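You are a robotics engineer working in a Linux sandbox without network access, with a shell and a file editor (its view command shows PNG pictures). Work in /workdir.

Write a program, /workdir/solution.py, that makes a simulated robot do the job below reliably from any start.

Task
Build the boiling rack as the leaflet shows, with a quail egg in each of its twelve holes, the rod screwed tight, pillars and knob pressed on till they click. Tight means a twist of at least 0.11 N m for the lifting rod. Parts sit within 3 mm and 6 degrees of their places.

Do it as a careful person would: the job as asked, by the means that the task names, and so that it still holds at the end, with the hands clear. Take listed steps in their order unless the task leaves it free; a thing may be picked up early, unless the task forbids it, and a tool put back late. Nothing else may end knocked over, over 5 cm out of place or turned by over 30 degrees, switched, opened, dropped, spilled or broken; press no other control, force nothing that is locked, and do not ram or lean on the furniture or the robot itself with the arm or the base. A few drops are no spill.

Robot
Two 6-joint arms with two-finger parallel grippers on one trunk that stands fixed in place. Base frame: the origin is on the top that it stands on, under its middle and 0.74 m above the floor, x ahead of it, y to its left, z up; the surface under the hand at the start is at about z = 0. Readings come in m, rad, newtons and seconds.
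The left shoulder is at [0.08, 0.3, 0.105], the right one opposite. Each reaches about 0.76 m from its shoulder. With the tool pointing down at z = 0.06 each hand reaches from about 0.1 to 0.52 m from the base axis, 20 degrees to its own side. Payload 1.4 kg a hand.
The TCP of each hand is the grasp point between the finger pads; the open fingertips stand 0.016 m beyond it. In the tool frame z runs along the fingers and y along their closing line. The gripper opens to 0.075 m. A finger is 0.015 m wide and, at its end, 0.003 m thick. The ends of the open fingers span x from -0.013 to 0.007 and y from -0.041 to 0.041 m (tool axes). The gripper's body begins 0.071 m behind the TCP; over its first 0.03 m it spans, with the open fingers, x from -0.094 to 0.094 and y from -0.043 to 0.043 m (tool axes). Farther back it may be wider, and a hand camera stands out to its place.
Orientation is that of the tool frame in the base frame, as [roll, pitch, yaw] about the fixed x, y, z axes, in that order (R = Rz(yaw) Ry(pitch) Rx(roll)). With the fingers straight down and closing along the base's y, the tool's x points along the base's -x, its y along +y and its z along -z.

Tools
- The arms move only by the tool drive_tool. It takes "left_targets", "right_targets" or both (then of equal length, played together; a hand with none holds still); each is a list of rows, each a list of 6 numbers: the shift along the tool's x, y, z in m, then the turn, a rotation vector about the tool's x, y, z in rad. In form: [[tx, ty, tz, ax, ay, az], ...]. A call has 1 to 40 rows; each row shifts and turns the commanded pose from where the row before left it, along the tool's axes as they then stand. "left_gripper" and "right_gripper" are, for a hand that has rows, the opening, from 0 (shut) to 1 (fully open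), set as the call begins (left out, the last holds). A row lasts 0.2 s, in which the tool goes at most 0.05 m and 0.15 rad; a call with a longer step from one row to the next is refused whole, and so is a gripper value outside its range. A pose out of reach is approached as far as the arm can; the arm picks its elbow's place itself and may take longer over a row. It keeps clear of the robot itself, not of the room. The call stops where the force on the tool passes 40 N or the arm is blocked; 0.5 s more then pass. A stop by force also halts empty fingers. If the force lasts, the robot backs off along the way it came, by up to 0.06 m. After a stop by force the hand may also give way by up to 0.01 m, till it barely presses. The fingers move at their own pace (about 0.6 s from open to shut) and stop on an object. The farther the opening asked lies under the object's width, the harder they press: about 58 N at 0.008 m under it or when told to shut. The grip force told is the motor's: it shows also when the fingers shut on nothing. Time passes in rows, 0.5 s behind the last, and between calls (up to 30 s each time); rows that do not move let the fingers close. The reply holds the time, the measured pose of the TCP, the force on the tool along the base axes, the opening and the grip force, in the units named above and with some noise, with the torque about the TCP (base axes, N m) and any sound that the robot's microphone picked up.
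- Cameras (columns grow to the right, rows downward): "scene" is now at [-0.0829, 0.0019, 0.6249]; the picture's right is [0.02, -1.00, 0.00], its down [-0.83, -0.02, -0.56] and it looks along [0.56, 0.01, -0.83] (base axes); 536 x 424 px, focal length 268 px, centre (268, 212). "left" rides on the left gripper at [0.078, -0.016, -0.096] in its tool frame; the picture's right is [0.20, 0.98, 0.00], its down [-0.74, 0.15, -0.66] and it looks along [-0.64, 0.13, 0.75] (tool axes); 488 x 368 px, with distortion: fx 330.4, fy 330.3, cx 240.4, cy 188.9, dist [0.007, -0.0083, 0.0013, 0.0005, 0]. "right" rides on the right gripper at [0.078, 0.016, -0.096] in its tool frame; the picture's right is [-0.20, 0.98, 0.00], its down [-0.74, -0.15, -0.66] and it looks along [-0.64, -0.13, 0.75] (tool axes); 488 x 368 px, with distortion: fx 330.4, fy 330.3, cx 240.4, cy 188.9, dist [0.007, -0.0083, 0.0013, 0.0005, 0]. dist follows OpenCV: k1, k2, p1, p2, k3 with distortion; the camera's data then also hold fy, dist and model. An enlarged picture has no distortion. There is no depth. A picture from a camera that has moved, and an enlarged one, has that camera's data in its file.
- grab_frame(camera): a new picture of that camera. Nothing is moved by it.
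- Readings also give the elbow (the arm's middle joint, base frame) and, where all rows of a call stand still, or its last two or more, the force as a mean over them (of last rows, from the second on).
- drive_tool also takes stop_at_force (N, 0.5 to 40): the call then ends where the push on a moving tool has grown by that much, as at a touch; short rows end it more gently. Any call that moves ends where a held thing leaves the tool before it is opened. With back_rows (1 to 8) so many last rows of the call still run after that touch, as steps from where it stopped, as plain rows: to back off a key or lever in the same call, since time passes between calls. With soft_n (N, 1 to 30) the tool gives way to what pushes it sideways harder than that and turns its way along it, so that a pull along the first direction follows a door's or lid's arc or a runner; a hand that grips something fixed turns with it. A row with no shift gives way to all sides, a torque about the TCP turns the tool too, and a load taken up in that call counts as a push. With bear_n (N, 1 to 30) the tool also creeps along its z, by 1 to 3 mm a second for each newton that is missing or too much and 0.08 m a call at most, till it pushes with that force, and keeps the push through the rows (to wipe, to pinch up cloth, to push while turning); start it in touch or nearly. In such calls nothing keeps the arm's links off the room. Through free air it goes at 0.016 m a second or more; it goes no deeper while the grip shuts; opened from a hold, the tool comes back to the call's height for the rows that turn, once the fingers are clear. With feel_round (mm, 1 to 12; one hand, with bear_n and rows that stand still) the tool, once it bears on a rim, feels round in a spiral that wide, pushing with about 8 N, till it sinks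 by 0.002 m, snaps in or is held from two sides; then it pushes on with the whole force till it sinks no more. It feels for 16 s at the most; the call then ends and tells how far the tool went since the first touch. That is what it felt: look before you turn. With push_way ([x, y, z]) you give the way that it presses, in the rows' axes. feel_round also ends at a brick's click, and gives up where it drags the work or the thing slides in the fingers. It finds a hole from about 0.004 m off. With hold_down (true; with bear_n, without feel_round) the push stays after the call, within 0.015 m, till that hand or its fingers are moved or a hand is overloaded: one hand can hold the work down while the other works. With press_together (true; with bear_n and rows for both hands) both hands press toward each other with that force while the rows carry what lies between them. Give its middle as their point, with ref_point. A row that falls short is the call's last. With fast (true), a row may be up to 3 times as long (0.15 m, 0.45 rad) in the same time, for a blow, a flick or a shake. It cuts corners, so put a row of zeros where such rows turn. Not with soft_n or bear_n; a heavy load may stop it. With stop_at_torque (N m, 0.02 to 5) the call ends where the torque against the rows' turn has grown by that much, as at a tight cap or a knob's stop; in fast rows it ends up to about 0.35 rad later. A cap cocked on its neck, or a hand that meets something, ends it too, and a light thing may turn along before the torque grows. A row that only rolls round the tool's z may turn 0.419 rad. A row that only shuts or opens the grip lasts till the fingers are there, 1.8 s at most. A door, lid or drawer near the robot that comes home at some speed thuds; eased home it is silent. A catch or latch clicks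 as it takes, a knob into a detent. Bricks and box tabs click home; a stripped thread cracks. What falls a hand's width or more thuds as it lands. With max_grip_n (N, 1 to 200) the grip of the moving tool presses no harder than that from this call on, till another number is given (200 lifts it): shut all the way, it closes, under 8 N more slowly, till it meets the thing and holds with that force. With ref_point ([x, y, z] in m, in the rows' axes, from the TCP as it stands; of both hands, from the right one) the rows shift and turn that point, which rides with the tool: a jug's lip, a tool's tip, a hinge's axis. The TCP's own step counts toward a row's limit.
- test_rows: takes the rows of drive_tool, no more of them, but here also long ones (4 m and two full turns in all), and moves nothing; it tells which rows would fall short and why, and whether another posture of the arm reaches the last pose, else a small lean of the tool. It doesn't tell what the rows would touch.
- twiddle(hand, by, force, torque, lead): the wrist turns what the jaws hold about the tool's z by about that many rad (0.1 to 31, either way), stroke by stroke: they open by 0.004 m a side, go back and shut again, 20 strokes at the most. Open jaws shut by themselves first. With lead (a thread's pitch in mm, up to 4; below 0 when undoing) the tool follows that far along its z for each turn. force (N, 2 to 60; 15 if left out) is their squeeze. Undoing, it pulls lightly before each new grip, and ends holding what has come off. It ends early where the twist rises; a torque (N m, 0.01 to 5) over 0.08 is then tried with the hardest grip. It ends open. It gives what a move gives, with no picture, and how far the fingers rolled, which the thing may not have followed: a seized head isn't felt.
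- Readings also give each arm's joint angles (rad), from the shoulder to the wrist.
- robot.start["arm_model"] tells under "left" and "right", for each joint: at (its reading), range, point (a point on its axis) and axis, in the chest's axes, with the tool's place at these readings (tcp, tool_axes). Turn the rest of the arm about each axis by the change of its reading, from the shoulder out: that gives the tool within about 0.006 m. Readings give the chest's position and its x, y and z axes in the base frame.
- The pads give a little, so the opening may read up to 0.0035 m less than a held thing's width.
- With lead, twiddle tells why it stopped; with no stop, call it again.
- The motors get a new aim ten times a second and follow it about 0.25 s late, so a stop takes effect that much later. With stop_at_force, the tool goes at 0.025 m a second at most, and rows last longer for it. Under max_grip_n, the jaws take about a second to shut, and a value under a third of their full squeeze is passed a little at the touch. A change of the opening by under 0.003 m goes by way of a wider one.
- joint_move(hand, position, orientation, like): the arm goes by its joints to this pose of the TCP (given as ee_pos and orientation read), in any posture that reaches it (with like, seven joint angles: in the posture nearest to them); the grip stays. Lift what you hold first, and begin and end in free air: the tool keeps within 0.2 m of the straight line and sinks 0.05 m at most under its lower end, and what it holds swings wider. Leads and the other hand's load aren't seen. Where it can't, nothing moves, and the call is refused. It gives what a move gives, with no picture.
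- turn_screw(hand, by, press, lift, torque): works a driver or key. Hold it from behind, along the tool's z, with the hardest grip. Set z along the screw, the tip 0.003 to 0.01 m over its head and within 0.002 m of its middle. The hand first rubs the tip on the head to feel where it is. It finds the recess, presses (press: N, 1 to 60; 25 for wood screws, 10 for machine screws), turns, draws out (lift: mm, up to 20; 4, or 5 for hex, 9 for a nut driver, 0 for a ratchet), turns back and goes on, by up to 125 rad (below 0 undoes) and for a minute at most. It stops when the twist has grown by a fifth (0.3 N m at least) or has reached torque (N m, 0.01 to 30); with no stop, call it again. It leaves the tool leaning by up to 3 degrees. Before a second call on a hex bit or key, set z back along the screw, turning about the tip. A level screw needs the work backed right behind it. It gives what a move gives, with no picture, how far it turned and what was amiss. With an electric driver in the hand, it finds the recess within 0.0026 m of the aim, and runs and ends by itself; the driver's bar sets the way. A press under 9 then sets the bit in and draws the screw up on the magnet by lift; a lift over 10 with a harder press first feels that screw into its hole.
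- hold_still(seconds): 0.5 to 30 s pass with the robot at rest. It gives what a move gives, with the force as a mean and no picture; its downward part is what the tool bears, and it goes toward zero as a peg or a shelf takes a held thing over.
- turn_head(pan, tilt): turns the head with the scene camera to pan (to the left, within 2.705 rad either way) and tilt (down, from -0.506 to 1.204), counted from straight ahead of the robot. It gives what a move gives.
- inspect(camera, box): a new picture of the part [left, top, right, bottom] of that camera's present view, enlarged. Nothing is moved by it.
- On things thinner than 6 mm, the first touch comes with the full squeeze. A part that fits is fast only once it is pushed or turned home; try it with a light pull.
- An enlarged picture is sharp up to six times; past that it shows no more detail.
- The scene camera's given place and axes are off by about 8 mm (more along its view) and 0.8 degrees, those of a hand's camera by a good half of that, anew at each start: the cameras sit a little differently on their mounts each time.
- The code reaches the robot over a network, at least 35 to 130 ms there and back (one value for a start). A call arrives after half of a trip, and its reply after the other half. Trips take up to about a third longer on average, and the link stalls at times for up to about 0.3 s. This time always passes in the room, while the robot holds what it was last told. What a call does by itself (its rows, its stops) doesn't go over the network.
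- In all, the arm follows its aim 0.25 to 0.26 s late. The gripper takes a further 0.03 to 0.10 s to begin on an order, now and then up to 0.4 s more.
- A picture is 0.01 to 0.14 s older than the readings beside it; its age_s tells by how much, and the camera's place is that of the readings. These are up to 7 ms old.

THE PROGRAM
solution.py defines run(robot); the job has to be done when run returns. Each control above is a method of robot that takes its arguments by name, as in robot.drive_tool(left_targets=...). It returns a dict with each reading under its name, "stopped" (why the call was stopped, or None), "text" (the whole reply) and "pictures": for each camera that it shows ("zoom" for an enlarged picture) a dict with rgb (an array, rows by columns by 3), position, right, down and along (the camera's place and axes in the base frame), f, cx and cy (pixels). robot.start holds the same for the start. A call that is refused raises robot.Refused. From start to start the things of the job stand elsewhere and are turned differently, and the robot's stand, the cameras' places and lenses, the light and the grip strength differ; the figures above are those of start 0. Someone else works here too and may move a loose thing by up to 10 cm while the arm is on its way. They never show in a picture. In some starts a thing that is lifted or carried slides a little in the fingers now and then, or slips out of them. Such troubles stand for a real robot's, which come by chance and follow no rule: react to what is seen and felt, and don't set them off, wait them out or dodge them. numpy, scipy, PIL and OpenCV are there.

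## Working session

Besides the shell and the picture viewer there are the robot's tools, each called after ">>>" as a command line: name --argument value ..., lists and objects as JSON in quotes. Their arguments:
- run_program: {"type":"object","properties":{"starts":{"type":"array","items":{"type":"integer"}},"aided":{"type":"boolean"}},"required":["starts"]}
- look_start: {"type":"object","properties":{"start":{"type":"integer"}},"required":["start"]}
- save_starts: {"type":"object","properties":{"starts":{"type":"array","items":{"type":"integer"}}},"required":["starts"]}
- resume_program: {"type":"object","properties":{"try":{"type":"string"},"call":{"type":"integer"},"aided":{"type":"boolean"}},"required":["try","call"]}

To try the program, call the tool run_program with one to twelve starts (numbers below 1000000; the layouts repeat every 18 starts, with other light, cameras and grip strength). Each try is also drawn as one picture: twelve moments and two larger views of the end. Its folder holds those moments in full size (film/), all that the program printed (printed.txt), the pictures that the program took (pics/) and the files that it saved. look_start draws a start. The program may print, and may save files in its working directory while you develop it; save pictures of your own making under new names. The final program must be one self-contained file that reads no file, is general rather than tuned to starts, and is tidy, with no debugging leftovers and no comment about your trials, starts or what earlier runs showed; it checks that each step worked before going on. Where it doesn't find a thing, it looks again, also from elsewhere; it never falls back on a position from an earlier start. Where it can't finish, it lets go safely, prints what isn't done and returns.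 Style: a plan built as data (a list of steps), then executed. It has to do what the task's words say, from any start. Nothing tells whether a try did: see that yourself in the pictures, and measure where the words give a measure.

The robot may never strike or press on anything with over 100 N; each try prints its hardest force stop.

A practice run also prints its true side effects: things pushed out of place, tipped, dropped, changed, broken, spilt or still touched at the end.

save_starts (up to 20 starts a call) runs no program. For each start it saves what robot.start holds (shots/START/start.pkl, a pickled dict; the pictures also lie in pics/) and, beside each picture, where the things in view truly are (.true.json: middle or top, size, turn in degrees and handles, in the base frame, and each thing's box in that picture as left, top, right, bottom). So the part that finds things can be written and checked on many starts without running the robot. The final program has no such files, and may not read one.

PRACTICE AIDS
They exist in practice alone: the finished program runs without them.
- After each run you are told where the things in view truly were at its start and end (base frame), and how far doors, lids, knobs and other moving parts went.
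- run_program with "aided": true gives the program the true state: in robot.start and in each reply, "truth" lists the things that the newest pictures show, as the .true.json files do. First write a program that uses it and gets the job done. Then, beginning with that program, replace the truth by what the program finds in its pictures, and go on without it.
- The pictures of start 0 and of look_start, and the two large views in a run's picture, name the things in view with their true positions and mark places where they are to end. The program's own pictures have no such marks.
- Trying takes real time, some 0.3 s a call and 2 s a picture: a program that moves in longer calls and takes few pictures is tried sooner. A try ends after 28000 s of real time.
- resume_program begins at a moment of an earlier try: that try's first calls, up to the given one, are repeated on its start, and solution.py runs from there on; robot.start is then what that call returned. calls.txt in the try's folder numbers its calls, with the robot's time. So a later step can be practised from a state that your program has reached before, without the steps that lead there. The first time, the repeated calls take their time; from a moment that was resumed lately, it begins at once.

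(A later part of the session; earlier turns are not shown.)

View /workdir/runs/022_start57/film.png

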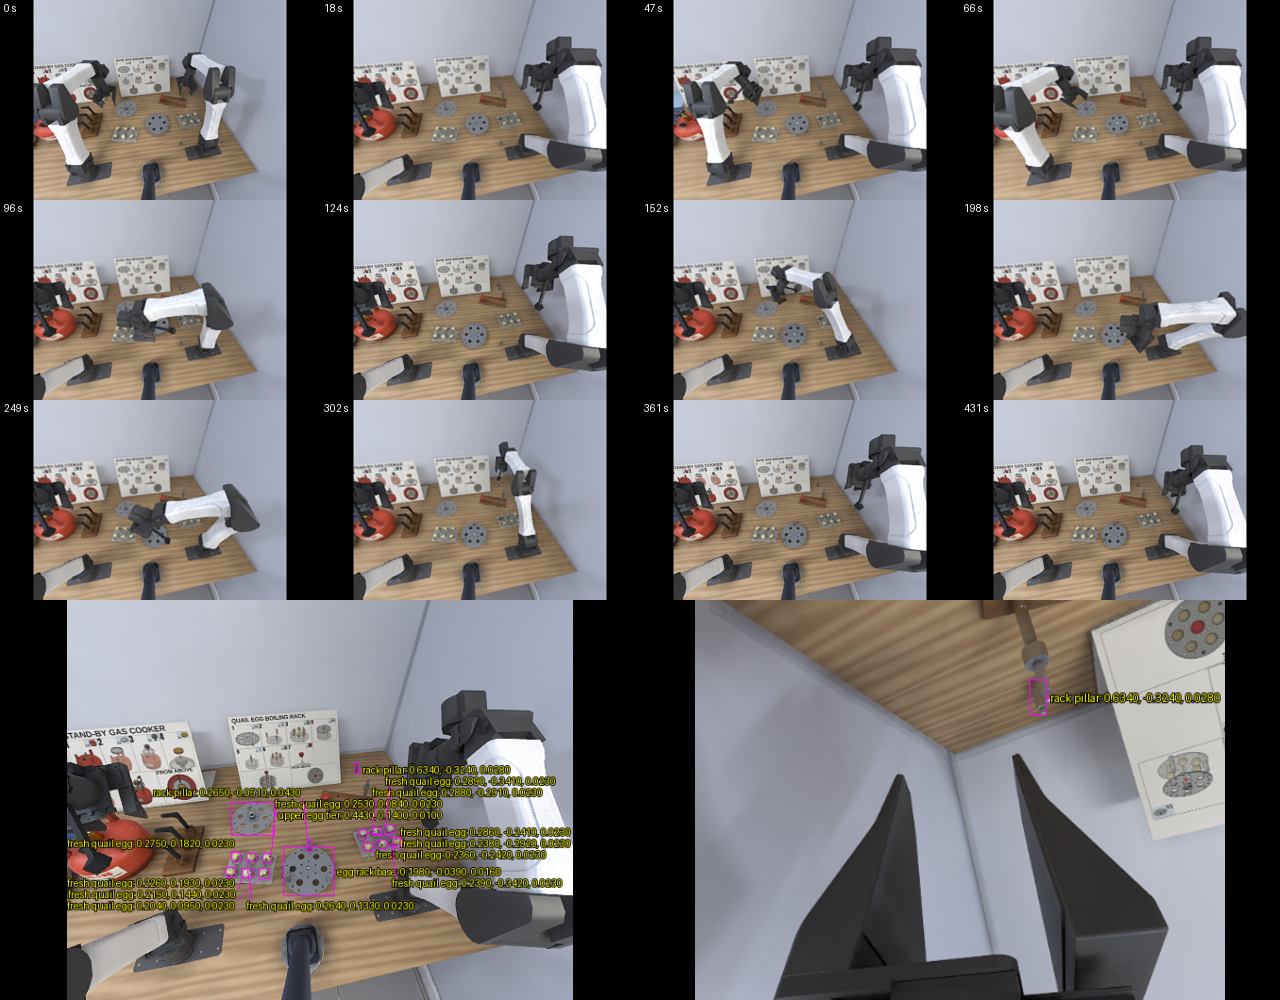

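```bash
cd /workdir && ls && wc -l src/*.py && cat src/50*.py
```

```text
__pycache__
exp
pics
runs
shots
solution.py
src
start0
tools
   97 src/10_geometry.py
  150 src/20_shapes.py
  316 src/30_vision.py
  256 src/40_arm.py
  319 src/50_room.py
  117 src/60_moves.py
  460 src/70_hands.py
  134 src/80_steps.py
 1849 total
# ---------------------------------------------------------------- the things on the table

class Thing:
    """A part at the pose T. Once it has a carrier (a plate or an arm), it moves with that."""

    def __init__(self, shape, T):
        self.shape, self.carrier, self.local, self.speckles, self.taken_from = shape, None, T, None, T

    @property
    def T(self):
        return self.carrier.T @ self.local if self.carrier else self.local

    @T.setter
    def T(self, T):
        self.local = inv(self.carrier.T) @ T if self.carrier else T

    def attach(self, carrier):
        T, self.carrier = self.T, carrier
        self.T = T

    @property
    def fallen(self):
        return bool(tilt(self.T) > 1)

    @property
    def in_cup(self):
        return self.shape is EGG and not self.carrier and not self.fallen

    @property
    def middle(self):
        return apply(self.T, UP * self.shape.height / 2)

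    def cloud(self):
        return apply(self.T, self.shape.cloud)

    def cover(self, margin=0.5 * MM):
        into_thing, middle = inv(self.T), self.middle
        extent = norm(self.cloud() - middle, axis=1).max() + margin

        def inside(points):
            near = abs(points[..., 0] - middle[0]) < extent
            near[near] = self.shape.contains(apply(into_thing, points[near]), margin)
            return near
        return inside


def find_plates(robot, wide):
    """The base and the upper tier as the head camera sees them, by their shapes."""
    found = {}
    for guess in plate_guesses(wide, pose([0.35, 0, 0.01]), 0.55, count=4):
        view = enlarge(robot, wide, guess[:3, 3], 0.09)
        guess = plate_guesses(view, guess, 0.02, (0.96, 1, 1.04))[0]
        fit = Fit([view], BASE, guess, slack(0.03, 0.03, 0.05, 0.1), reach=4 * MM)
        fit = Fit([view], BASE, fit.T, slack(0.03, 0.03, 0.05, 0.1))
        if fit.share < 0.6:
            continue
        dbg("plate", fit.share, Fit([view], HUB, fit.T, slack(0.3 * MM)).agreement())
        turns = [fit.T, fit.T @ pose(turn=UP * 60 * DEG)]
        if Fit([view], HUB, fit.T, slack(0.3 * MM)).agreement() > 0.33:
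            fits = [Fit([view], TIER, T, slack(0.03, 0.03, 0.05, 0.1)) for T in turns]
            found.setdefault(TIER, max(fits, key=lambda f: f.count).T)
        else:
            pegs = [sum(Outline(view, PEG, T @ pose(place)).score(T @ pose(place), np.zeros((1, 3)))[0]
                        for place in PEG_PLACES) for T in turns]
            found.setdefault(BASE, turns[np.argmax(pegs)])
        if len(found) == 2:
            break
    return found


def spot(view, shape, lie, least):
    """(score, pose) wherever the view shows the outline of the shape, in the pose lie but for a level shift."""
    middle = apply(lie, UP * shape.height / 2)
    pad, (width, height) = view.size[1] // 2, view.size
    maps = np.pad(view.edge_maps, ((0, 0), (pad, pad), (pad, pad)))
    score = np.zeros((height, width), np.float32)
    for rows in np.array_split(np.arange(height), height // 60):
        for columns in np.array_split(np.arange(width), width // 60):
            centre = np.array([columns.mean(), rows.mean()])
            T = moved(lie, view.on_level(centre, middle[2]) - middle)
            if norm(T[:3, 3] - view.eye) > 1.2:
                continue
            outline = Outline(view, shape, T, spacing=2)
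            offsets = np.round(outline.pixels(T) - centre).astype(int).clip(-pad, pad) + pad + [columns[0], rows[0]]
            total = sum(maps[d, y:y + len(rows), x:x + len(columns)] for d, (x, y) in zip(outline.directions(T), offsets))
            score[rows[0]:rows[-1] + 1, columns[0]:columns[-1] + 1] = total / max(len(offsets), 20)
    peaks = np.argwhere((score > least) & (score == cv2.dilate(score, np.ones((11, 11)))))
    return [(score[y, x], moved(lie, view.on_level([x, y], middle[2]) - middle)) for y, x in peaks]


def looks_like(view, shape, T):
    """Whether the colours on and around a thing at T suit this shape."""
    level = (0.6 if shape is EGG else 0.75) * shape.height
    body = np.vstack([ring(part * shape.radius, around(12), level) for part in (0.3, 0.55, 0.75)])
    red, green, blue = np.percentile(sample(view.smooth, view.project(apply(T, body))), 68, axis=0)
    if shape is EGG:
        cup = np.median(sample(view.smooth[..., 1], view.project(apply(T, ring(18 * MM, around(24))))))
        bright = green > min(1.15 * cup, 240) or tilt(T) > 1
        return bright and 0.75 * red < green and blue < (view.wood_blueness + 0.38) * red and red > 70
    on_wood = sample(view.wood, view.project(ring(shape.radius + 9 * MM, around(24)) + T[:3, 3])).mean() > 0.3
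    if shape is KNOB:
        return on_wood and green < 0.5 * red
    return on_wood and green > 0.55 * red and red > 45 and (tilt(T) < 1 or stands_out(view, shape, T))


def stands_out(view, shape, T):
    """Whether a thing at T fills a patch that has wood all round it. Upright metal doesn't: it mirrors the wood."""
    outside = np.ones(view.wood.shape, np.uint8)
    cv2.fillConvexPoly(outside, cv2.convexHull(view.project(apply(T, shape.cloud)).round().astype(np.int32)), 0)
    distance = cv2.distanceTransform(outside, cv2.DIST_L2, 3) / view.scale(T[:3, 3])
    patch, border = view.wood[distance == 0], view.wood[(distance > 0) & (distance < 8 * MM)]
    return patch.size > 0 and border.mean() - patch.mean() > (0.62 if shape is PILLAR else 0.35)


def tipped(shape, bearing, angle):
    """The pose of a part on the table that is tipped by this angle toward this bearing."""
    T = pose(turn=UP * bearing) @ pose(turn=[0, angle, 0])
    return moved(T, -UP * apply(T, shape.cloud)[:, 2].min())


def lying(shape, bearing):
    return tipped(shape, bearing, {KNOB: 70.4, ROD: 85.2}.get(shape, 90) * DEG)


class Room:
    """What is known of the table: the parts, and the places where something else may stand."""
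    BEARINGS = np.arange(-100, 101) * DEG
    WANTED = {EGG: 12, KNOB: 1, ROD: 1, PILLAR: 3}

    def __init__(self, robot):
        self.robot = robot
        self.arms = [Arm(robot, "left"), Arm(robot, "right")]
        self.things, self.base, self.tier = [], None, None
        self.wide, self.wood, self.horizon, self.clutter = None, 0, None, None

    def look(self, point, radius):
        return enlarge(self.robot, self.wide, point, radius)

    def all_of(self, shape):
        return [thing for thing in self.things if thing.shape is shape]

    def loose(self, shape):
        return [thing for thing in self.all_of(shape) if not thing.carrier]

    def mounted(self):
        return [thing for thing in self.things if thing.carrier and thing.carrier is self.base]

    def vacant(self, seat):
        return all(norm((thing.local - seat)[:3, 3]) > 0.012 for thing in self.mounted())

    @property
    def top_plate(self):
        return self.tier if self.tier in self.mounted() else self.base

    def missing(self):
        return [shape for shape, count in self.WANTED.items() if len(self.all_of(shape)) < count]

    def near(self, point, radius, but=()):
        return [t for t in self.things if t not in but and norm((t.middle - point)[:2]) < radius + t.shape.radius]

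    def covers(self, point, but=()):
        """Tests for all that may hide something at this point."""
        cups = [Thing(CUP, egg.T) for egg in self.near(point, 0.06) if egg.in_cup]
        return [thing.cover() for thing in self.near(point, 0.13, but) + cups] + [arm.cover() for arm in self.arms]

    def level(self):
        """Finds both plates, and sets the head camera's pose right by the level base. Tells whether it could."""
        wide = grab(self.robot, "scene", self.wide and self.wide.T)
        plates = find_plates(self.robot, wide)
        if len(plates) < 2:
            return False
        correction = np.eye(4) if self.wide else levelled(plates[BASE], BASE_TOP) @ inv(plates[BASE])
        self.wide, wide.T = wide, correction @ wide.T
        self.base = Thing(BASE, levelled(correction @ plates[BASE], BASE_TOP))
        self.tier = Thing(TIER, levelled(correction @ plates[TIER], Plate.thickness))
        self.things = [self.base, self.tier]
        return True

    def fit_plate(self, view, plate):
        covers = self.covers(plate.middle, but=[plate])
        guess = Fit([view], plate.shape, plate.T, slack(0.01, 0.3 * MM, 0.003, 0.05), covers, 5 * MM).T
        give = slack(0.01, 0, 0, 0.05) if plate is self.base else slack(0.01, 2 * MM, 0.01, 0.05)
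        return Fit([view], plate.shape, guess, give, covers, 1.5 * MM)

    def see_plate(self, plate):
        """The exact pose of a plate, by the head camera."""
        fit = self.fit_plate(self.look(plate.middle, 0.085), plate)
        dbg("head sees", plate.shape.name, fit.share, fit.count, between(plate.T, fit.T) * [1e3, 1e3, 1e3, 57.3, 57.3, 57.3])
        if fit.share < 0.35 or fit.count < (25 if plate is self.base else 60):
            raise Trouble(f"the head camera doesn't find the {plate.shape.name}")
        return fit.T

    def refind(self, plate):
        """Finds a plate that may have been shifted and turned, with all that is fitted to it."""
        body, found = plate.carrier or plate, []
        before, offset = body.T, inv(plate.T) @ body.T
        for guess in [plate.T] + plate_guesses(self.look(plate.middle, 0.2), plate.T, 0.12, count=2):
            view = self.look(guess[:3, 3], 0.09)
            for turn in wrapped(around(6)):
                body.T = guess @ pose(turn=UP * turn) @ offset
                fit = self.fit_plate(view, plate)
                body.T = fit.T @ offset
                marks = [Thing(boss, plate.T @ pose(place)) for place, boss in plate.shape.bosses]
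                marks += [thing for thing in self.things if thing.carrier is body and thing is not plate]
                signs = sum(Fit([view], mark.shape, mark.T, slack(0.3 * MM), reach=MM).agreement() for mark in marks)
                found += [(fit.count / 100 + signs - 0.15 * abs(turn), body.T)] * (fit.share > 0.55)
        body.T = levelled(distinct(found, 1)[0], before[2, 3]) if found else before
        dbg("REFOUND", plate.shape.name, between(before, body.T) * [1e3, 1e3, 1e3, 57.3, 57.3, 57.3])
        if not found:
            raise Trouble(f"the head camera doesn't find the {plate.shape.name}")

    def refresh(self):
        """Finds the rack and the loose parts anew, for any of them may have been moved."""
        self.things = [thing for thing in self.things if thing.carrier or isinstance(thing.shape, Plate)]
        for plate in [self.top_plate] + self.loose(TIER):
            self.refind(plate)
        self.survey()

    def survey(self):
        self.map_table()
        self.search(self.wide)
        self.map_clutter()

    def map_table(self):
        """Notes how far the bare table is seen to reach, and where unknown things stand on it."""
        self.wide = wide = grab(self.robot, "scene", self.wide.T)
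        _, labels, stats, _ = cv2.connectedComponentsWithStats(
            cv2.morphologyEx(wide.wood, cv2.MORPH_OPEN, np.ones((5, 5))).astype(np.uint8))
        self.wood = np.maximum(self.wood, labels == 1 + np.argmax(stats[1:, cv2.CC_STAT_AREA])).astype(np.float32)
        spans = np.arange(0.1, 1.2, 0.004)
        rays = wide.eye * [1, 1, 0] + ring(spans, self.BEARINGS[:, None])
        self.horizon = median_filter(((sample(self.wood, wide.project(rays)) > 0.5) * spans).max(1), 5)

    def beyond(self, points):
        """How far points lie past the end of the bare table, where a leaflet or a wall begins."""
        offset = np.moveaxis(points - self.wide.eye, -1, 0)
        return np.hypot(*offset[:2]) - np.interp(heading(offset), self.BEARINGS, self.horizon)

    def map_clutter(self):
        ground = self.wide.ground()
        unknown = (self.wood < 0.5) & (self.beyond(ground) < -0.01)
        for thing in self.things:
            shadow = self.wide.on_level(self.wide.project(thing.middle), 0.0)
            unknown &= norm(ground - shadow, axis=-1) > max(thing.shape.radius + 0.02, 1.5 * thing.middle[2] + 0.04)
        self.clutter = cv2.GaussianBlur(unknown.astype(np.float32), (0, 0), 5)

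    def risk(self, points):
        """A measure for how far these points stray among things that were not measured."""
        low = np.clip((0.17 - points[:, 2]) / 0.04, 0, 1)
        past = np.maximum(self.beyond(points) + 0.015 - 0.1 * points[:, 2], 0)
        return past.max() / 0.01 + 2 * (low * sample(self.clutter, self.wide.project(points))).max()

    def tiles(self, view):
        """Enlarged pictures that together show what the view has of the table within the arms' reach."""
        ground = view.ground()
        size = view.size * min(view.focal[0] / view.eye[2] / 1500, 0.6)
        reach = np.min([norm(ground - arm.points[0], axis=-1) for arm in self.arms], 0)
        todo = (view.wood > 0.5) & (self.beyond(ground) < 0) & (reach < 0.66) & (ground[..., 0] > 0.03)
        corners = np.vstack([np.argwhere(todo)[:, ::-1], view.size // 2])
        low, high = np.clip([corners.min(0) - [0, 0.2 * size[1]], corners.max(0) - size], 0, view.size - size)
        xs, ys = (np.linspace(a, b, int(abs(b - a) / (0.8 * s)) + 2).astype(int) for a, b, s in zip(low, high, size))
        return [zoom(self.robot, view, np.array([x, y]), size) for x in xs for y in ys
                if todo[y:y + int(size[1]), x:x + int(size[0])].mean() > 0.04]

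    def search(self, view):
        """Looks the view over for the parts that aren't known yet: standing ones first, then fallen ones."""
        tiles = self.tiles(view) if self.missing() else []
        for shape in self.missing():
            self.confirm(view, tiles, shape, [pose(UP * {EGG: EGG_IN_CUP, ROD: BOARD_TOP}.get(shape, 0))])
        if ROD in self.missing():
            self.confirm(view, tiles, ROD, [pose(UP * BOARD_TOP, turn) for angle in (5, 10)
                                            for turn in ring(angle * DEG, around(angle + 2))])
        tiles = [tile.reduced(0.7) for tile in tiles]
        for shape in self.missing():
            bearings = around({PILLAR: 36, ROD: 72}.get(shape, 18))
            self.confirm(view, tiles, shape, [lying(shape, bearing) for bearing in bearings])

    def confirm(self, wide, tiles, shape, lies):
        """Takes a closer look at each place where the shape seems to lie so, and notes those where it does."""
        least = {EGG: 0.3, KNOB: 0.25}.get(shape, 0.2 if tilt(lies[0]) < 1 else 0.16)
        seen = [(score, T) for view in tiles for lie in lies for score, T in spot(view, shape, lie, least)
                if self.beyond(T[:3, 3]) < 0.012 and looks_like(view, shape, T)]
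        fresh = [T for T in distinct(seen, 0.015) if self.unclaimed(Thing(shape, T))]
        wanted, found = self.WANTED[shape] - len(self.all_of(shape)), []
        for T in fresh[:wanted + 8 + len(lies) // 2]:
            thing = Thing(shape, T)
            view = enlarge(self.robot, wide, thing.middle, 0.7 * shape.height)
            covers = self.covers(thing.middle) + [Thing(CUP, T).cover()] * thing.in_cup
            give = slack(5 * MM, 0, 0.05 * (shape is ROD), 0.17 * thing.fallen)
            fit = max((locate(view, shape, turned_about(thing.middle, turn) @ T, 5 * MM, give, covers)
                       for turn in around(1 + thing.fallen)), key=lambda fit: fit.merit)
            dbg("candidate", shape.name, tilt(fit.T) / DEG, heading(fit.T[:, 2]) / DEG, fit.T[:3, 3] * 1000, "score", max(s for s, U in seen if U is T), "share", fit.share, fit.count, "agree", fit.agreement())
            if fit.merit > (0.85 if shape is EGG or thing.fallen else 0.98) and fit.count > (20 if shape is EGG else 45):
                found.append((fit.merit, fit.T))
            if len(distinct([pair for pair in found if pair[0] > 1.15], 0.02)) >= wanted:
                break
        for T in distinct(found, 0.01):
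            if shape in self.missing() and self.unclaimed(Thing(shape, T)):
                self.things.append(Thing(shape, T))

    def unclaimed(self, thing):
        """Whether neither a known thing nor one of the robot's posts is at this one's place."""
        return norm((POSTS[:, :3] - thing.middle)[:, :2], axis=1).min() > 0.065 and not any(
            isinstance(other.shape, Plate) or other.cover(0.5 * thing.shape.radius)(thing.middle[None])[0]
            for other in self.near(thing.middle, 0.9 * thing.shape.radius))

    def bare_spots(self):
        """Places on the table with nothing near them."""
        spots = grid(0.5, 0.025).reshape(-1, 3) + [0.65, 0, 0]
        around_each = self.wide.project(spots[:, None] + np.vstack([ring(r, around(12)) for r in (0.015, 0.03, 0.045)]))
        bare = (sample(self.wide.wood, around_each).min(1) > 0.5) & self.wide.shows(around_each).all(1)
        return spots[bare & (cKDTree(self.obstacles()[:, :2]).query(spots[:, :2])[0] > 0.055)]

    def obstacles(self, but=()):
        """Points on all that is known to stand on the table."""
        clouds = [thing.cloud() for thing in self.things if thing not in but]
        return np.vstack(clouds + [apply(egg.T, CUP.cloud) for egg in self.things if egg.in_cup])
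```

```bash
cd /workdir && cat src/60*.py
```

```text
# ---------------------------------------------------------------- getting about

def clearance(arm, T, width, cloud):
    """How near the hand at T and its wrist's motor come to the cloud's points, the table or the robot's posts."""
    near, wrist = cloud[norm(cloud - T[:3, 3], axis=1) < 0.24], apply(T, WRIST)
    motor = wrist + 0.05 * unit(np.cross(np.cross(wrist - arm.points[0], UP), T[:3, 2]))
    gaps = hand_distance(apply(inv(T), np.vstack([POSTS[:, :3], near])), width, arm.side)
    gaps[:len(POSTS)] -= POSTS[:, 3]
    heights = apply(T, HAND_CORNERS[HAND_CORNERS[:, 2] < 0])[:, 2]
    return np.r_[gaps, heights, norm(near - motor, axis=1) - 0.042, motor[2] - 0.042].min()


def travel(room, arm, q, opening=None):
    """Takes the arm to these joint readings by the shortest way that clears everything."""
    cloud = np.vstack([room.obstacles(but=[arm.load])] + [other.cloud() for other in room.arms if other is not arm])
    tree = cKDTree(cloud)
    carried = apply(arm.load.local, arm.load.shape.cloud) if arm.load else np.zeros((1, 3))
    width = max(arm.width, opening or 0)

    def trouble_at(joints):
        T = arm.pose_at(joints)
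        gap = min(clearance(arm, T, width, cloud), tree.query(apply(T, carried))[0].min())
        return gap, room.risk(apply(T, np.vstack([HAND_CORNERS, carried[::15]]))), T[:3, 3]

    def via(joints, height, reach):
        T = arm.pose_at(joints)
        inward = (arm.points[0] - T[:3, 3]) * [1, 1, 0] * max(1 - reach / arm.reach(T[:3, 3]), 0)
        return arm.solve_leaning(moved(T, inward + UP * max(height - T[2, 3], 0)))

    ends, options = [trouble_at(arm.aim), trouble_at(q)], []
    for height, reach in [(0, 1)] + [(h, r) for h in (0.1, 0.14, 0.18, 0.22, 0.27) for r in (1, 0.4, 0.32)]:
        path = [via(arm.aim, height, 1), via(arm.aim, height, reach), via(q, height, reach), via(q, height, 1)]
        path = [arm.aim] + [p for p in path if p is not None] + [q]
        path = [a for a, b in zip(path, path[1:]) if abs(a - b).max() > 0.01] + [q]
        cost = 0.0
        for a, b in zip(path, path[1:]):
            for joints in np.linspace(a, b, int(abs(a - b).max() / 0.06) + 2)[1:]:
                gap, risk, at = trouble_at(joints)
                wanted = min(0.025, *(end_gap + 0.15 * norm((at - end_at)[:2]) for end_gap, _, end_at in ends))
                cost = max(cost, (wanted - gap) / 0.003, risk - max(end[1] for end in ends))
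        options.append((cost, path))
        if cost < 0.7:
            break
    cost, path = min(options, key=lambda option: option[0])
    dbg("travel", arm.name, "option", len(options), "cost", cost) if cost > 0.7 else None
    if not arm.drive(path[1:] or path, opening=opening):
        raise Trouble(f"the {arm.name} arm was stopped on its way")


def park(room, arm):
    if abs(arm.aim - PARKED).max() > 0.05:
        travel(room, arm, PARKED)


def sight_plate(room, arm, plate, view, rough=False):
    """Sets the pose of the hand camera's view right by the plate's holes. Tells whether it could."""
    fit = locate_plate(view, plate.shape, plate.T, 0.07 if rough else 8 * MM, room.covers(plate.middle, but=[plate]))
    dbg("sight", plate.shape.name, "share", fit.share, fit.count, between(plate.T, fit.T) * [1e3, 1e3, 1e3, 57.3, 57.3, 57.3]) if rough or fit.share < 0.8 else None
    if fit.share < 0.55 or fit.count < 40:
        return False
    view.T = plate.T @ inv(fit.T) @ view.T
    return True


def viewpoints(room, arm, count):
    """Postures, as unlike each other as may be, in which the hand's camera sees a plate from a safe height."""
    cloud, chance, found = room.obstacles(), np.random.default_rng(0), []
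    for plate in [room.base, room.base, room.tier] * 250:
        yaw = heading(plate.middle - arm.points[0]) + chance.uniform(-1.6, 1.6)
        T = tool_pose([0, 0, 0], yaw, chance.uniform(-0.1, 0.6)) @ pose(turn=[chance.uniform(-0.3, 0.3), 0, 0])
        ahead = np.array([chance.uniform(-0.2, 0.2), chance.uniform(-0.25, -0.15), 1]) * chance.uniform(0.2, 0.3)
        T = moved(T, plate.middle - apply(T @ arm.mount, ahead))
        if T[2, 3] > 0.085 and room.risk(apply(T, HAND_CORNERS)) < 0.3 and clearance(arm, T, FULL_OPENING, cloud) > 0.05:
            q = arm.solve(T, 0.1)
            found += [] if q is None else [(q, plate)]
    chosen = found[:1]
    while len(chosen) < min(count, len(found)):
        chosen.append(max(found, key=lambda f: min(norm((f[0] - c[0]) * [2, 2, 1.5, 1, 2, 0.6]) for c in chosen)))
    dbg("viewpoints", arm.name, len(found))
    return sorted(chosen, key=lambda c: c[0][5])


def calibrate(room, arm):
    """Finds the arm's errors from where its camera truly is, by the plates, in several postures."""
    sightings, views = [], []
    for q, plate in viewpoints(room, arm, 10):
        travel(room, arm, q, FULL_OPENING)
        arm.rest()
        views.append(arm.look())
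        if sight_plate(room, arm, plate, views[-1], rough=True):
            sightings.append((arm.joints, views[-1].T))
    park(room, arm)
    for plate in (room.base, room.tier):
        if norm(between(plate.T, room.see_plate(plate)) * [1, 1, 0, 0, 0, 0.1]) > 2 * MM:
            raise Trouble(f"the {plate.shape.name} has been moved")
    while len(sightings) >= 6:
        misfit = arm.calibrate(sightings, views)
        dbg("calibrated", arm.name, "misfit", misfit, "off", arm.offsets / DEG, "sag", arm.sag, "shift", arm.shift / MM, "mount", arm.mount[:3, 3] / MM)
        arm.calibrated = misfit.max() < 8
        if arm.calibrated:
            return
        del sightings[np.argmax(misfit)]
    raise Trouble(f"the {arm.name} hand's camera doesn't find the plates")


def look_elsewhere(room):
    """While parts are missing: swings an arm over the table, which bares what it hid and lends its camera."""
    for arm in room.arms[::-1]:
        for posture in LOOKOUTS:
            if room.missing():
                travel(room, arm, posture)
                arm.rest()
                room.survey()
            if room.missing() and arm.calibrated:
                room.search(arm.look())
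        park(room, arm)
```

```bash
cd /workdir && cat src/70*.py
```

```text
# ---------------------------------------------------------------- picking up and carrying

class Grip:
    """How a kind of part is handled. Lengths are given in mm.

    height: where it is pinched, over its foot; depth: that point on the tool's z; gap: the air on each side
    between the open fingers; mouth: how high over its seat it first touches; play: how far off it may be there.
    """

    def __init__(self, height, depth, width, gap, force, mouth, play):
        self.height, self.pinch, self.width, self.force = height * MM, np.array([-1, 0, depth]) * MM, width * MM, force
        self.opening, self.mouth, self.play = (width + 2 * gap) * MM, mouth * MM, play * MM
        self.rise = max(mouth + 10, 22) * MM

    def tool(self, T, yaw, lean):
        return T @ tool_pose(UP * self.height, yaw, lean, self.pinch)


GRIPS = {
    PILLAR: Grip(35, 12.5, 14, 8, 200, 10, 0.8),
    EGG: Grip(19, 11.5, 27, 5, 9, 1, 1.0),
    TIER: Grip(10.5, 9, 24, 8, 200, 10, 1.0),
    ROD: Grip(78, 10, 24, 9, 200, 66, 0.8),
    KNOB: Grip(18.5, 7, 32, 7, 200, 10, 0.8),
}
YAWS = around(24)
LEANS = np.array([0, 6, 12, -8, 18, 24, -16, 30, 36, 42, 48]) * DEG
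LEANS_WHEN_FALLEN = np.outer([90, 75, 62, 54, 48, 42, 36, 28, 18, 105], [-1, 1]).ravel() * DEG
LIFT = 22 * MM  # frees a part from its cup or peg

Carry = namedtuple("Carry", "cost thing arm yaw lean goal", defaults=[None] * 5)


def posture_costs(room, arm, thing, T, lean, rise, spare=0.0):
    """For each of YAWS, counted about the thing's axis: how awkward it is to hold it at T so, with this lean.

    The hand has to get higher by rise, even if the grip turns out to lean less by the angle spare.
    """
    grip, cloud = GRIPS[thing.shape], room.obstacles(but=[thing])
    offset = cloud - apply(T, UP * grip.height)
    cloud = cloud[(offset[:, 2] > -5 * MM) | (norm(offset[:, :2], axis=1) > 0.05)]
    costs, tree = np.full(len(YAWS), np.inf), cKDTree(cloud)
    at_rack = room.base in room.near(T[:3, 3], 0)
    if at_rack and not -22 * DEG + spare < lean < 53 * DEG - spare:
        return costs  # the hand's camera would not see the plate's holes
    for i, yaw in enumerate(YAWS):
        poses = [moved(grip.tool(T, yaw, lean), UP * rise * part) for part in (1, 0.5, 0)]
        aside = abs(arm.bearings(poses[0])[1])
        slant = np.pi - tilt(poses[0])
        fair = aside < 2 and abs(poses[0][2, 1]) < 0.2 and slant < 1.15
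        high = arm.solve(arm.leaning(poses[0], -spare), 0.02) if fair else None
        low = None if high is None else arm.solve(poses[-1])
        if low is not None:
            gap = min(clearance(arm, tool, grip.opening, cloud) for tool in poses)
            leeway = min(arm.leeway(high) + spare, arm.leeway(low), (low[2] - 0.3) / 3)
            sight = np.linspace(apply(T, UP * grip.height), (poses[-1] @ arm.mount)[:3, 3], 12)[3:]
            hidden = max(1 - tree.query(sight)[0].min() / 0.014, 0)
            costs[i] = ((max(0.012 - gap, 0) / 0.0035) ** 2 + room.risk(apply(poses[-1], HAND_CORNERS)) + 1.5 * slant
                        + 12 * max(0.14 - leeway, 0) + 0.2 * aside ** 2 + 2 * arm.reach(T[:3, 3]) + hidden)
    return costs + 4 * at_rack * max(lean - 30 * DEG, 0)


def plan_carry(room, thing, goals, rise):
    """The best way to carry a thing to one of the goals."""
    best = Carry(np.inf)
    turns = np.subtract.outer(range(len(YAWS)), range(len(YAWS)))
    barred = np.where((turns % (len(YAWS) // 3) > 0) & (thing.shape is TIER), np.inf, 0)
    for lean in LEANS_WHEN_FALLEN if thing.fallen else LEANS:
        for arm in room.arms:
            least = 2 * min(arm.reach(goal[:3, 3]) for goal in goals) + 1.5 * abs(lean) * (not thing.fallen)
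            if least + 2 * arm.reach(thing.middle) > best.cost:
                continue
            taking = posture_costs(room, arm, thing, thing.T, lean, LIFT, 2 * DEG)
            for goal in goals if taking.min() + least < best.cost else []:
                total = (barred + posture_costs(room, arm, thing, goal, lean, rise, 4.5 * DEG)).min(1) + taking
                if total.min() < best.cost:
                    best = Carry(total.min(), thing, arm, YAWS[total.argmin()], lean, goal)
    dbg("plan", thing.shape.name, thing.middle, best.cost, *([best.arm.name, np.array([best.yaw, best.lean]) / DEG, best.goal[:3, 3]] if best.arm else []))
    return best


def plan_route(room, thing, goal):
    """The next carry on a thing's way to goal. A part that can't go straight there gets a new grip on the table."""
    direct = plan_carry(room, thing, [goal], GRIPS[thing.shape].rise)
    if direct.cost < 5 or thing.shape is TIER:
        return direct
    options, bare = [direct], room.bare_spots()
    for arms in (room.arms[:1], room.arms[1:], room.arms):
        spots = distinct([(-sum((arm.reach(spot) - 0.27) ** 2 for arm in arms), pose(spot)) for spot in bare], 0.05)[:4]
        if spots and thing.shape in (PILLAR, KNOB):
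            stand = plan_carry(room, thing, spots, LIFT)
            onward = plan_carry(room, Thing(thing.shape, stand.goal), [goal], LIFT) if stand.arm else stand
            options.append(stand._replace(cost=stand.cost + onward.cost))
        if spots and thing.fallen:
            lies = [spot @ lying(thing.shape, bearing) for spot in spots[:3] for bearing in around(12)]
            handy = [T for T in lies if posture_costs(room, arms[0], thing, T, -48 * DEG, LIFT, 5 * DEG).min() < 3.5]
            lay = plan_carry(room, thing, handy, LIFT) if handy else direct
            options.append(lay._replace(cost=lay.cost + 10))
    return min(options, key=lambda option: option.cost)


def fit_in_view(arm, shape, T, span, tip, covers):
    """Takes a picture with the hand's camera, and fits a shape that lies within span of T."""
    if shape is TIER:
        return locate_plate(arm.look(), shape, T, span, covers)
    view = arm.look(apply(T, UP * shape.height / 2), max(0.42 * shape.height, shape.radius) + span + 4 * MM)
    return locate(view, shape, T, span, slack(span, span, tip * (shape is not EGG), 0.09 * (tilt(T) > 1)), covers)


def see(room, arm, thing, T, span):
    """The pose of a thing near T, as the hand's camera sees it."""
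    shape = thing.shape
    tip = 0.02 if thing is arm.load or thing in room.loose(ROD) else 0.0
    covers = room.covers(Thing(shape, T).middle, but=[thing])
    fit = fit_in_view(arm, shape, T, span, tip, covers)
    if fit.merit < 1:
        wider = fit_in_view(arm, shape, T, span + 10 * MM, 3 * tip, covers)
        dbg("wider", fit.merit, wider.merit, between(fit.T, wider.T) * [1e3, 1e3, 1e3, 57.3, 57.3, 57.3])
        fit = wider if wider.merit > fit.merit + 0.12 else fit
    dbg("see", shape.name, "share", fit.share, fit.count, "agree", fit.agreement(), "off", between(T, fit.T) * [1e3, 1e3, 1e3, 57.3, 57.3, 57.3], "pinch", apply(inv(arm.T) @ fit.T, UP * GRIPS[shape].height) / MM)
    if fit.merit < (0.85 if shape is EGG and span > 5 * MM else 0.62) or fit.count < 25:
        raise Trouble(f"the {shape.name} isn't where it should be")
    view = fit.outlines[0].view
    if shape is EGG and thing.speckles:
        T, agreement = thing.speckles.match(view, fit.T)
        T, agreement = thing.speckles.match(view, Fit([view], EGG, T, slack(span, span), covers, 0.6 * MM).T)
        dbg("speckles", tilt(T) / DEG, agreement)
        return T if agreement > 0.5 else fit.T
    if shape is EGG and span < 5 * MM:
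        thing.speckles = Speckles(view, fit.T)
    return fit.T


def close_in(room, arm, thing, seen, tolerance):
    """Centres the open fingers on a thing that was seen at this pose. Returns its pose as last seen."""
    grip = GRIPS[thing.shape]
    for tries in range(12):
        seen = see(room, arm, thing, seen, 4 * MM)
        shift = apply(seen, UP * grip.height) - apply(arm.T, grip.pinch)
        dbg("pick error", shift @ arm.T[:3, :3] / MM)
        if np.all(abs(shift @ arm.T[:3, :3]) < np.array(tolerance) * MM * (1 + tries / 10)):
            return seen
        if norm(shift) > 8 * MM:
            arm.glide(moved(arm.T, shift))
        else:
            arm.nudge(shift)
    raise Trouble(f"the fingers can't be centred on the {thing.shape.name}")


def grasp(room, arm, thing, seen, tolerance):
    thing.T = close_in(room, arm, thing, seen, tolerance)
    arm.rest(4, opening=0, max_grip_n=GRIPS[thing.shape].force)
    dbg("gripped", arm.width / MM, arm.read("finger_force"))
    arm.load, arm.clicked = thing, False
    thing.attach(arm)


def approach(room, arm, thing, yaw, lean):
    """Brings the open fingers round a thing, after a look at it from above. Returns its pose as seen."""
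    grip = GRIPS[thing.shape]
    for other in room.arms:
        if other is not arm:
            park(room, other)
    above = UP * (0.018 if thing.shape is ROD else thing.shape.height - grip.height + 0.03)
    q = arm.solve_leaning(moved(grip.tool(thing.T, yaw, lean), above))
    if q is None:
        raise Trouble(f"the {thing.shape.name} is out of reach")
    travel(room, arm, q, grip.opening + 0.015)
    seen = see(room, arm, thing, thing.T, 14 * MM)
    arm.glide(grip.tool(seen, yaw, lean), opening=grip.opening)
    return seen


def pick(room, arm, thing, yaw, lean):
    thing.speckles = None
    seen = approach(room, arm, thing, yaw, lean)
    grasp(room, arm, thing, seen, (3, 0.9, 3) if thing.fallen else (1.5, 0.6 if thing.shape is EGG else 0.9, 1.3))
    thing.taken_from = thing.T
    arm.glide(moved(arm.T, UP * LIFT))
    see_load(room, arm)


def holds(arm):
    return arm.load is not None and arm.width > GRIPS[arm.load.shape].width - 7 * MM


def see_load(room, arm):
    """Measures how the held part sits in the fingers."""
    if not holds(arm):
        raise Trouble(f"the {arm.load.shape.name} isn't in the hand")
    arm.load.T = see(room, arm, arm.load, arm.load.T, 4 * MM)


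def carry(room, arm, goal, rise):
    """Takes the held part to this height over goal."""
    thing = arm.load
    up = thing.local[:3, 2]
    lean, yaw = np.arctan2(-up[0], -up[2]), heading(thing.local[1]) - np.pi / 2
    costs = posture_costs(room, arm, thing, goal @ pose(turn=UP * yaw), lean, rise)
    every = len(YAWS) // 3 if thing.shape is TIER else 1
    for turn in YAWS[::every][np.argsort(costs[::every])][:np.sum(costs[::every] < 14)]:
        q = arm.solve(moved(goal @ pose(turn=UP * turn), UP * rise) @ inv(thing.local), 0.02)
        if q is not None:
            travel(room, arm, q)
            return see_load(room, arm)
    raise Trouble(f"the {thing.shape.name} can't be brought to its place as it is held")


def release(arm, carrier=None):
    thing, arm.load = arm.load, None
    thing.attach(carrier)
    arm.rest(3, opening=GRIPS[thing.shape].opening)


def draw_back(arm, rise):
    path = [arm.solve_leaning(moved(arm.T, UP * rise * part)) for part in (0.3, 0.6, 1)]
    arm.drive([q for q in path if q is not None], 0.015)


def set_down(room, arm, goal):
    """Sets the held part on the table."""
    thing = arm.load
    carry(room, arm, goal, LIFT)
    righted = moved(thing.T, goal[:3, 3] - thing.T[:3, 3], np.cross(thing.T[:3, 2], goal[:3, 2]))
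    arm.glide(moved(righted, -UP * 3 * MM) @ inv(thing.local), 0.006)
    release(arm)
    thing.T = moved(goal, (thing.T[:3, 3] - goal[:3, 3]) * [1, 1, 0])
    draw_back(arm, 0.04)


# ---------------------------------------------------------------- fitting parts to the rack

def track_rack(room, arm, rough=False):
    """Notes where the rack stands, by the hand's camera. Returns the motion that sets the hand's pose right."""
    view = arm.look()
    told, before = view.T, room.base.T
    if not sight_plate(room, arm, room.top_plate, view, rough):
        raise Trouble("the rack isn't where it was")
    room.base.T = levelled(told @ inv(view.T) @ before, BASE_TOP)
    return room.base.T @ inv(before) @ view.T @ inv(told)


def off_seat(room, arm, seat):
    """The shift and turn that would take the held part to its seat, a pose in the base's frame."""
    thing = arm.load
    if not holds(arm):
        raise Trouble(f"the {thing.shape.name} isn't in the hand")
    if thing.shape is TIER:  # it fills the view of the hand's camera
        T, room.base.T = room.see_plate(thing), room.see_plate(room.base)
    else:
        T = track_rack(room, arm) @ thing.T
    goal = room.base.T @ seat
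    spin = wrapped(3 * (heading(goal[:, 0]) - heading(T[:, 0]))) / 3 * (thing.shape is TIER)
    return goal[:3, 3] - T[:3, 3], np.cross(T[:3, 2], UP) + UP * spin


def line_up(room, arm, seat):
    """Brings the held part upright and just over the mouth of its seat. Returns the air that is left."""
    thing, grip = arm.load, GRIPS[arm.load.shape]
    for tries in range(20):
        shift, turn = off_seat(room, arm, seat)
        aside, ease = norm(shift[:2]), 1 + tries / 15
        air = -shift[2] - grip.mouth - norm(turn[:2]) * thing.shape.radius
        dbg("line up", shift[:2] / MM, "air", air / MM, "turn", turn / DEG)
        straight = norm(turn) < (0.7 if thing.shape is TIER else 1.6) * DEG * ease
        if aside < grip.play * ease and air < (5 if straight else -4) * MM or arm.clicked:
            return air
        shift[2] = np.clip(air, 2 * MM + min(aside / 2, 2 * MM), 4 * MM) - air
        if not straight or norm(shift) > 8 * MM:
            arm.glide(moved(thing.T, shift, turn) @ inv(thing.local))
        else:
            arm.nudge(shift)
    raise Trouble(f"the {thing.shape.name} can't be lined up")


def set_in(room, arm, seat):
    """Sets the held part into the mouth of its seat, shaking it a little. Returns how far it has yet to sink."""
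    grip = GRIPS[arm.load.shape]
    for attempt in range(5):
        depth = line_up(room, arm, seat) + arm.slop + 1.5 * MM
        arm.step(arm.T[:3, 3] - arm.pose_at(arm.aim)[:3, 3] - UP * depth, [UP * 3 * MM, *(0.7 * SHIVER)])
        for push in range(3):
            shift, turn = off_seat(room, arm, seat)
            dbg("set in", shift / MM, "turn", turn / DEG, "lag", arm.lag / MM, "slop", arm.slop / MM)
            if -shift[2] < max(grip.mouth - 3 * MM, (1.2 + push) * MM) or arm.clicked:
                return -shift[2]
            arm.step(shift * [1, 1, 0] - UP * 2.5 * MM, (0.8 + 0.15 * attempt) * SHIVER)
        arm.glide(moved(arm.T, UP * 6 * MM))
        see_load(room, arm)
    raise Trouble(f"the {arm.load.shape.name} doesn't go into its place")


def leave(room, arm, seat):
    """Lets go of a part that sits in its seat. Returns the pose in which it was held."""
    thing, held = arm.load, arm.load.T
    release(arm, room.base)
    thing.local = seat
    return held


def press_on(room, arm, seat):
    """Presses the held part home till it clicks."""
    try:
        for push in [set_in(room, arm, seat)] + [5 * MM] * 9:
            if not arm.clicked:
                arm.step(-UP * push, 0.3 * SHIVER[3:])
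                dbg("press", arm.read("ft_force"), arm.lag / MM)
    except Trouble:
        if not arm.clicked:
            raise
    arm.relax()
    if not arm.clicked and norm(off_seat(room, arm, seat)[0]) > 1.2 * MM:
        raise Trouble(f"the {arm.load.shape.name} doesn't click")
    dbg("PRESSED", arm.clicked)
    leave(room, arm, seat)
    draw_back(arm, 0.035)


def lay_egg(room, arm, seat):
    """Stands the held egg in its hole, and sets it right again if it leans or sits high when let go."""
    egg = arm.load
    for limit in np.linspace(3.8, 5.8, 6) * DEG:
        if not arm.load:
            grasp(room, arm, egg, egg.T, (2, 1.5, 1.3))
            arm.glide(moved(arm.T, UP * 6 * MM))
            see_load(room, arm)
        set_in(room, arm, seat)
        seen = see(room, arm, egg, leave(room, arm, seat), 4 * MM)
        off = norm(Thing(EGG, track_rack(room, arm) @ seen).middle - egg.middle)
        dbg("EGG LEFT", tilt(seen) / DEG, off / MM, dbg_truth(room, egg.middle, "fresh"))
        if tilt(seen) < limit and off < 3 * MM:
            break
        egg.T = seen
    else:
        print(f"Not done: an egg still leans by {tilt(seen) / DEG:.0f} degrees, {off / MM:.0f} mm off its place")
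    egg.local = seat
    draw_back(arm, 0.035)


def lay_tier(room, arm, seat):
    """Lowers the held tier over the pillars' pins."""
    left = set_in(room, arm, seat)
    for _ in range(4):
        arm.step(-UP * max(left, 2 * MM), 0.5 * SHIVER)
        shift, turn = off_seat(room, arm, seat)
        left = -shift[2]
        dbg("TIER", shift / MM, turn / DEG)
        if left < 1.5 * MM and norm(turn[:2]) < 1.2 * DEG:
            leave(room, arm, seat)
            return draw_back(arm, 0.03)
    raise Trouble("the upper tier doesn't sink onto the pillars")


def set_rod(room, arm, seat):
    """Slides the held rod down through the hub, onto the stud."""
    left = set_in(room, arm, seat)
    for _ in range(14):
        arm.step(-UP * np.clip(left - THREAD, 3 * MM, 10 * MM), 0.3 * SHIVER)
        left = -off_seat(room, arm, seat)[0][2]
        dbg("rod left", left / MM, "lag", arm.lag / MM, "slop", arm.slop / MM)
        if left < THREAD + 1.2 * MM:
            arm.relax()
            release(arm, room.base)
            return arm.rest(opening=0.06)
        if arm.lag > arm.slop + 18 * MM:
            break
    arm.glide(moved(arm.T, UP * (GRIPS[ROD].rise - left)), 0.006)
    raise Trouble("the rod sticks on its way down")


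# ---------------------------------------------------------------- screwing the rod tight

def plan_stroke(room, rod):
    """The longest clockwise stroke on the rod: the arm, its yaw at the start, its lean and the angle."""
    best = (0,)
    for lean in LEANS:
        for arm in room.arms:
            easy = posture_costs(room, arm, rod, moved(rod.T, -UP * 4 * MM), lean, 12 * MM) < 3.5 + 1.5 * abs(lean)
            for first in range(len(YAWS)):
                steps = np.argmin(np.roll(easy, -first - 1)[::-1]) - 1
                merit = steps * (1 - abs(lean)) * (1 - arm.reach(rod.middle))
                if merit > best[0]:
                    best = merit, arm, YAWS[first], lean, steps * YAWS[1]
    if not best[0]:
        raise Trouble("no hand can turn the rod")
    dbg("stroke", best[1].name, np.array(best[2:]) / DEG)
    return best[1:]


def swing(arm, start, centre, angles, **options):
    """Swings the tool from the pose start through these angles, clockwise round the upright through centre."""
    path = [arm.solve(turned_about(centre, -angle) @ start, 0.005) for angle in angles]
    if any(q is None for q in path):
        raise Trouble(f"the {arm.name} hand can't reach round the rod")
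    return arm.drive(path, **options)


def swung(arm, start, span):
    """How far the tool has come in a clockwise stroke by span from the pose start."""
    return span / 2 - wrapped(heading(arm.T[:, 1]) - heading(start[:, 1]) + span / 2)


def twist(arm):
    """The torque against a clockwise turn about the upright, from the wrist's last joint."""
    return arm.read("torque") @ arm.T[:3, 2] / arm.T[2, 2]


def stroke(room, arm, span, twists):
    """Turns the held rod by span, bearing down on it. Tells whether it got tight.

    The last part of the thread goes in short turns. The rod is tight once the twist has grown well past
    what the task asks and the whole rack begins to follow. twists gathers what it takes to run free.
    """
    centre, start = arm.load.middle, moved(arm.T, -UP * (arm.slop + 4 * MM))
    thread_left = -off_seat(room, arm, pose())[0][2] / PITCH * 2 * np.pi
    angles = list(np.linspace(0, span, round(span / (7.5 * DEG)) + 1)[1:])
    while angles:
        before, angle = room.base.T, angles.pop(0)
        swing(arm, start, centre, [angle])
        track_rack(room, arm, rough=True)
        follows = between(before, room.base.T)[5] < -2 * DEG
        growth = twist(arm) - np.median(twists)
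        dbg("fine", angle / DEG, "left", thread_left / DEG, "twist", twist(arm), "growth", growth, "rack", between(before, room.base.T)[5] / DEG, "lag", arm.lag / MM)
        if follows and (growth > 1.3 * TIGHT or arm.lag > arm.slop + 16 * MM) or growth > 3.5 * TIGHT:
            if thread_left - angle > 3 * np.pi:
                raise Trouble("the rod jams before it is home")
            return True
        start = moved(start, -UP * 5 * MM * follows)
        free = [each for each in angles if each < thread_left - 110 * DEG]
        if free and growth < TIGHT and not follows:
            if swing(arm, start, centre, free, stop_at_torque=0.25):
                twists.append(twist(arm))
            angles = [each for each in angles if each > swung(arm, start, span) + 4 * DEG]
    return False


def screw_tight(room):
    rod, grip = room.all_of(ROD)[0], GRIPS[ROD]
    rod.T = pose(rod.T[:3, 3])
    arm, yaw, lean, span = plan_stroke(room, rod)
    seen, twists = approach(room, arm, rod, yaw, lean), [0.1]
    for _ in range(int(2 * THREAD / PITCH * 2 * np.pi / span)):
        grasp(room, arm, rod, seen, (2, 1.3, 2.5))
        try:
            tight = stroke(room, arm, span, twists)
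        finally:
            arm.relax()
            release(arm, room.base)
        if tight:
            collar = apply(track_rack(room, arm) @ see(room, arm, rod, pose(rod.T[:3, 3]), 4 * MM), UP * grip.height)
            rod.T = levelled(pose(collar), BASE_TOP)
            dbg("TIGHT", rod.local[:3, 3] / MM)
            return arm.rest(opening=0.06)
        seen = pose(apply(rod.T, UP * grip.height) - UP * grip.height)
        start = grip.tool(seen, yaw, lean)
        back = swung(arm, start, span)
        swing(arm, start, seen[:3, 3], np.linspace(back, 0, int(abs(back) / 0.14) + 2)[1:])
    raise Trouble("the rod doesn't get tight")
```

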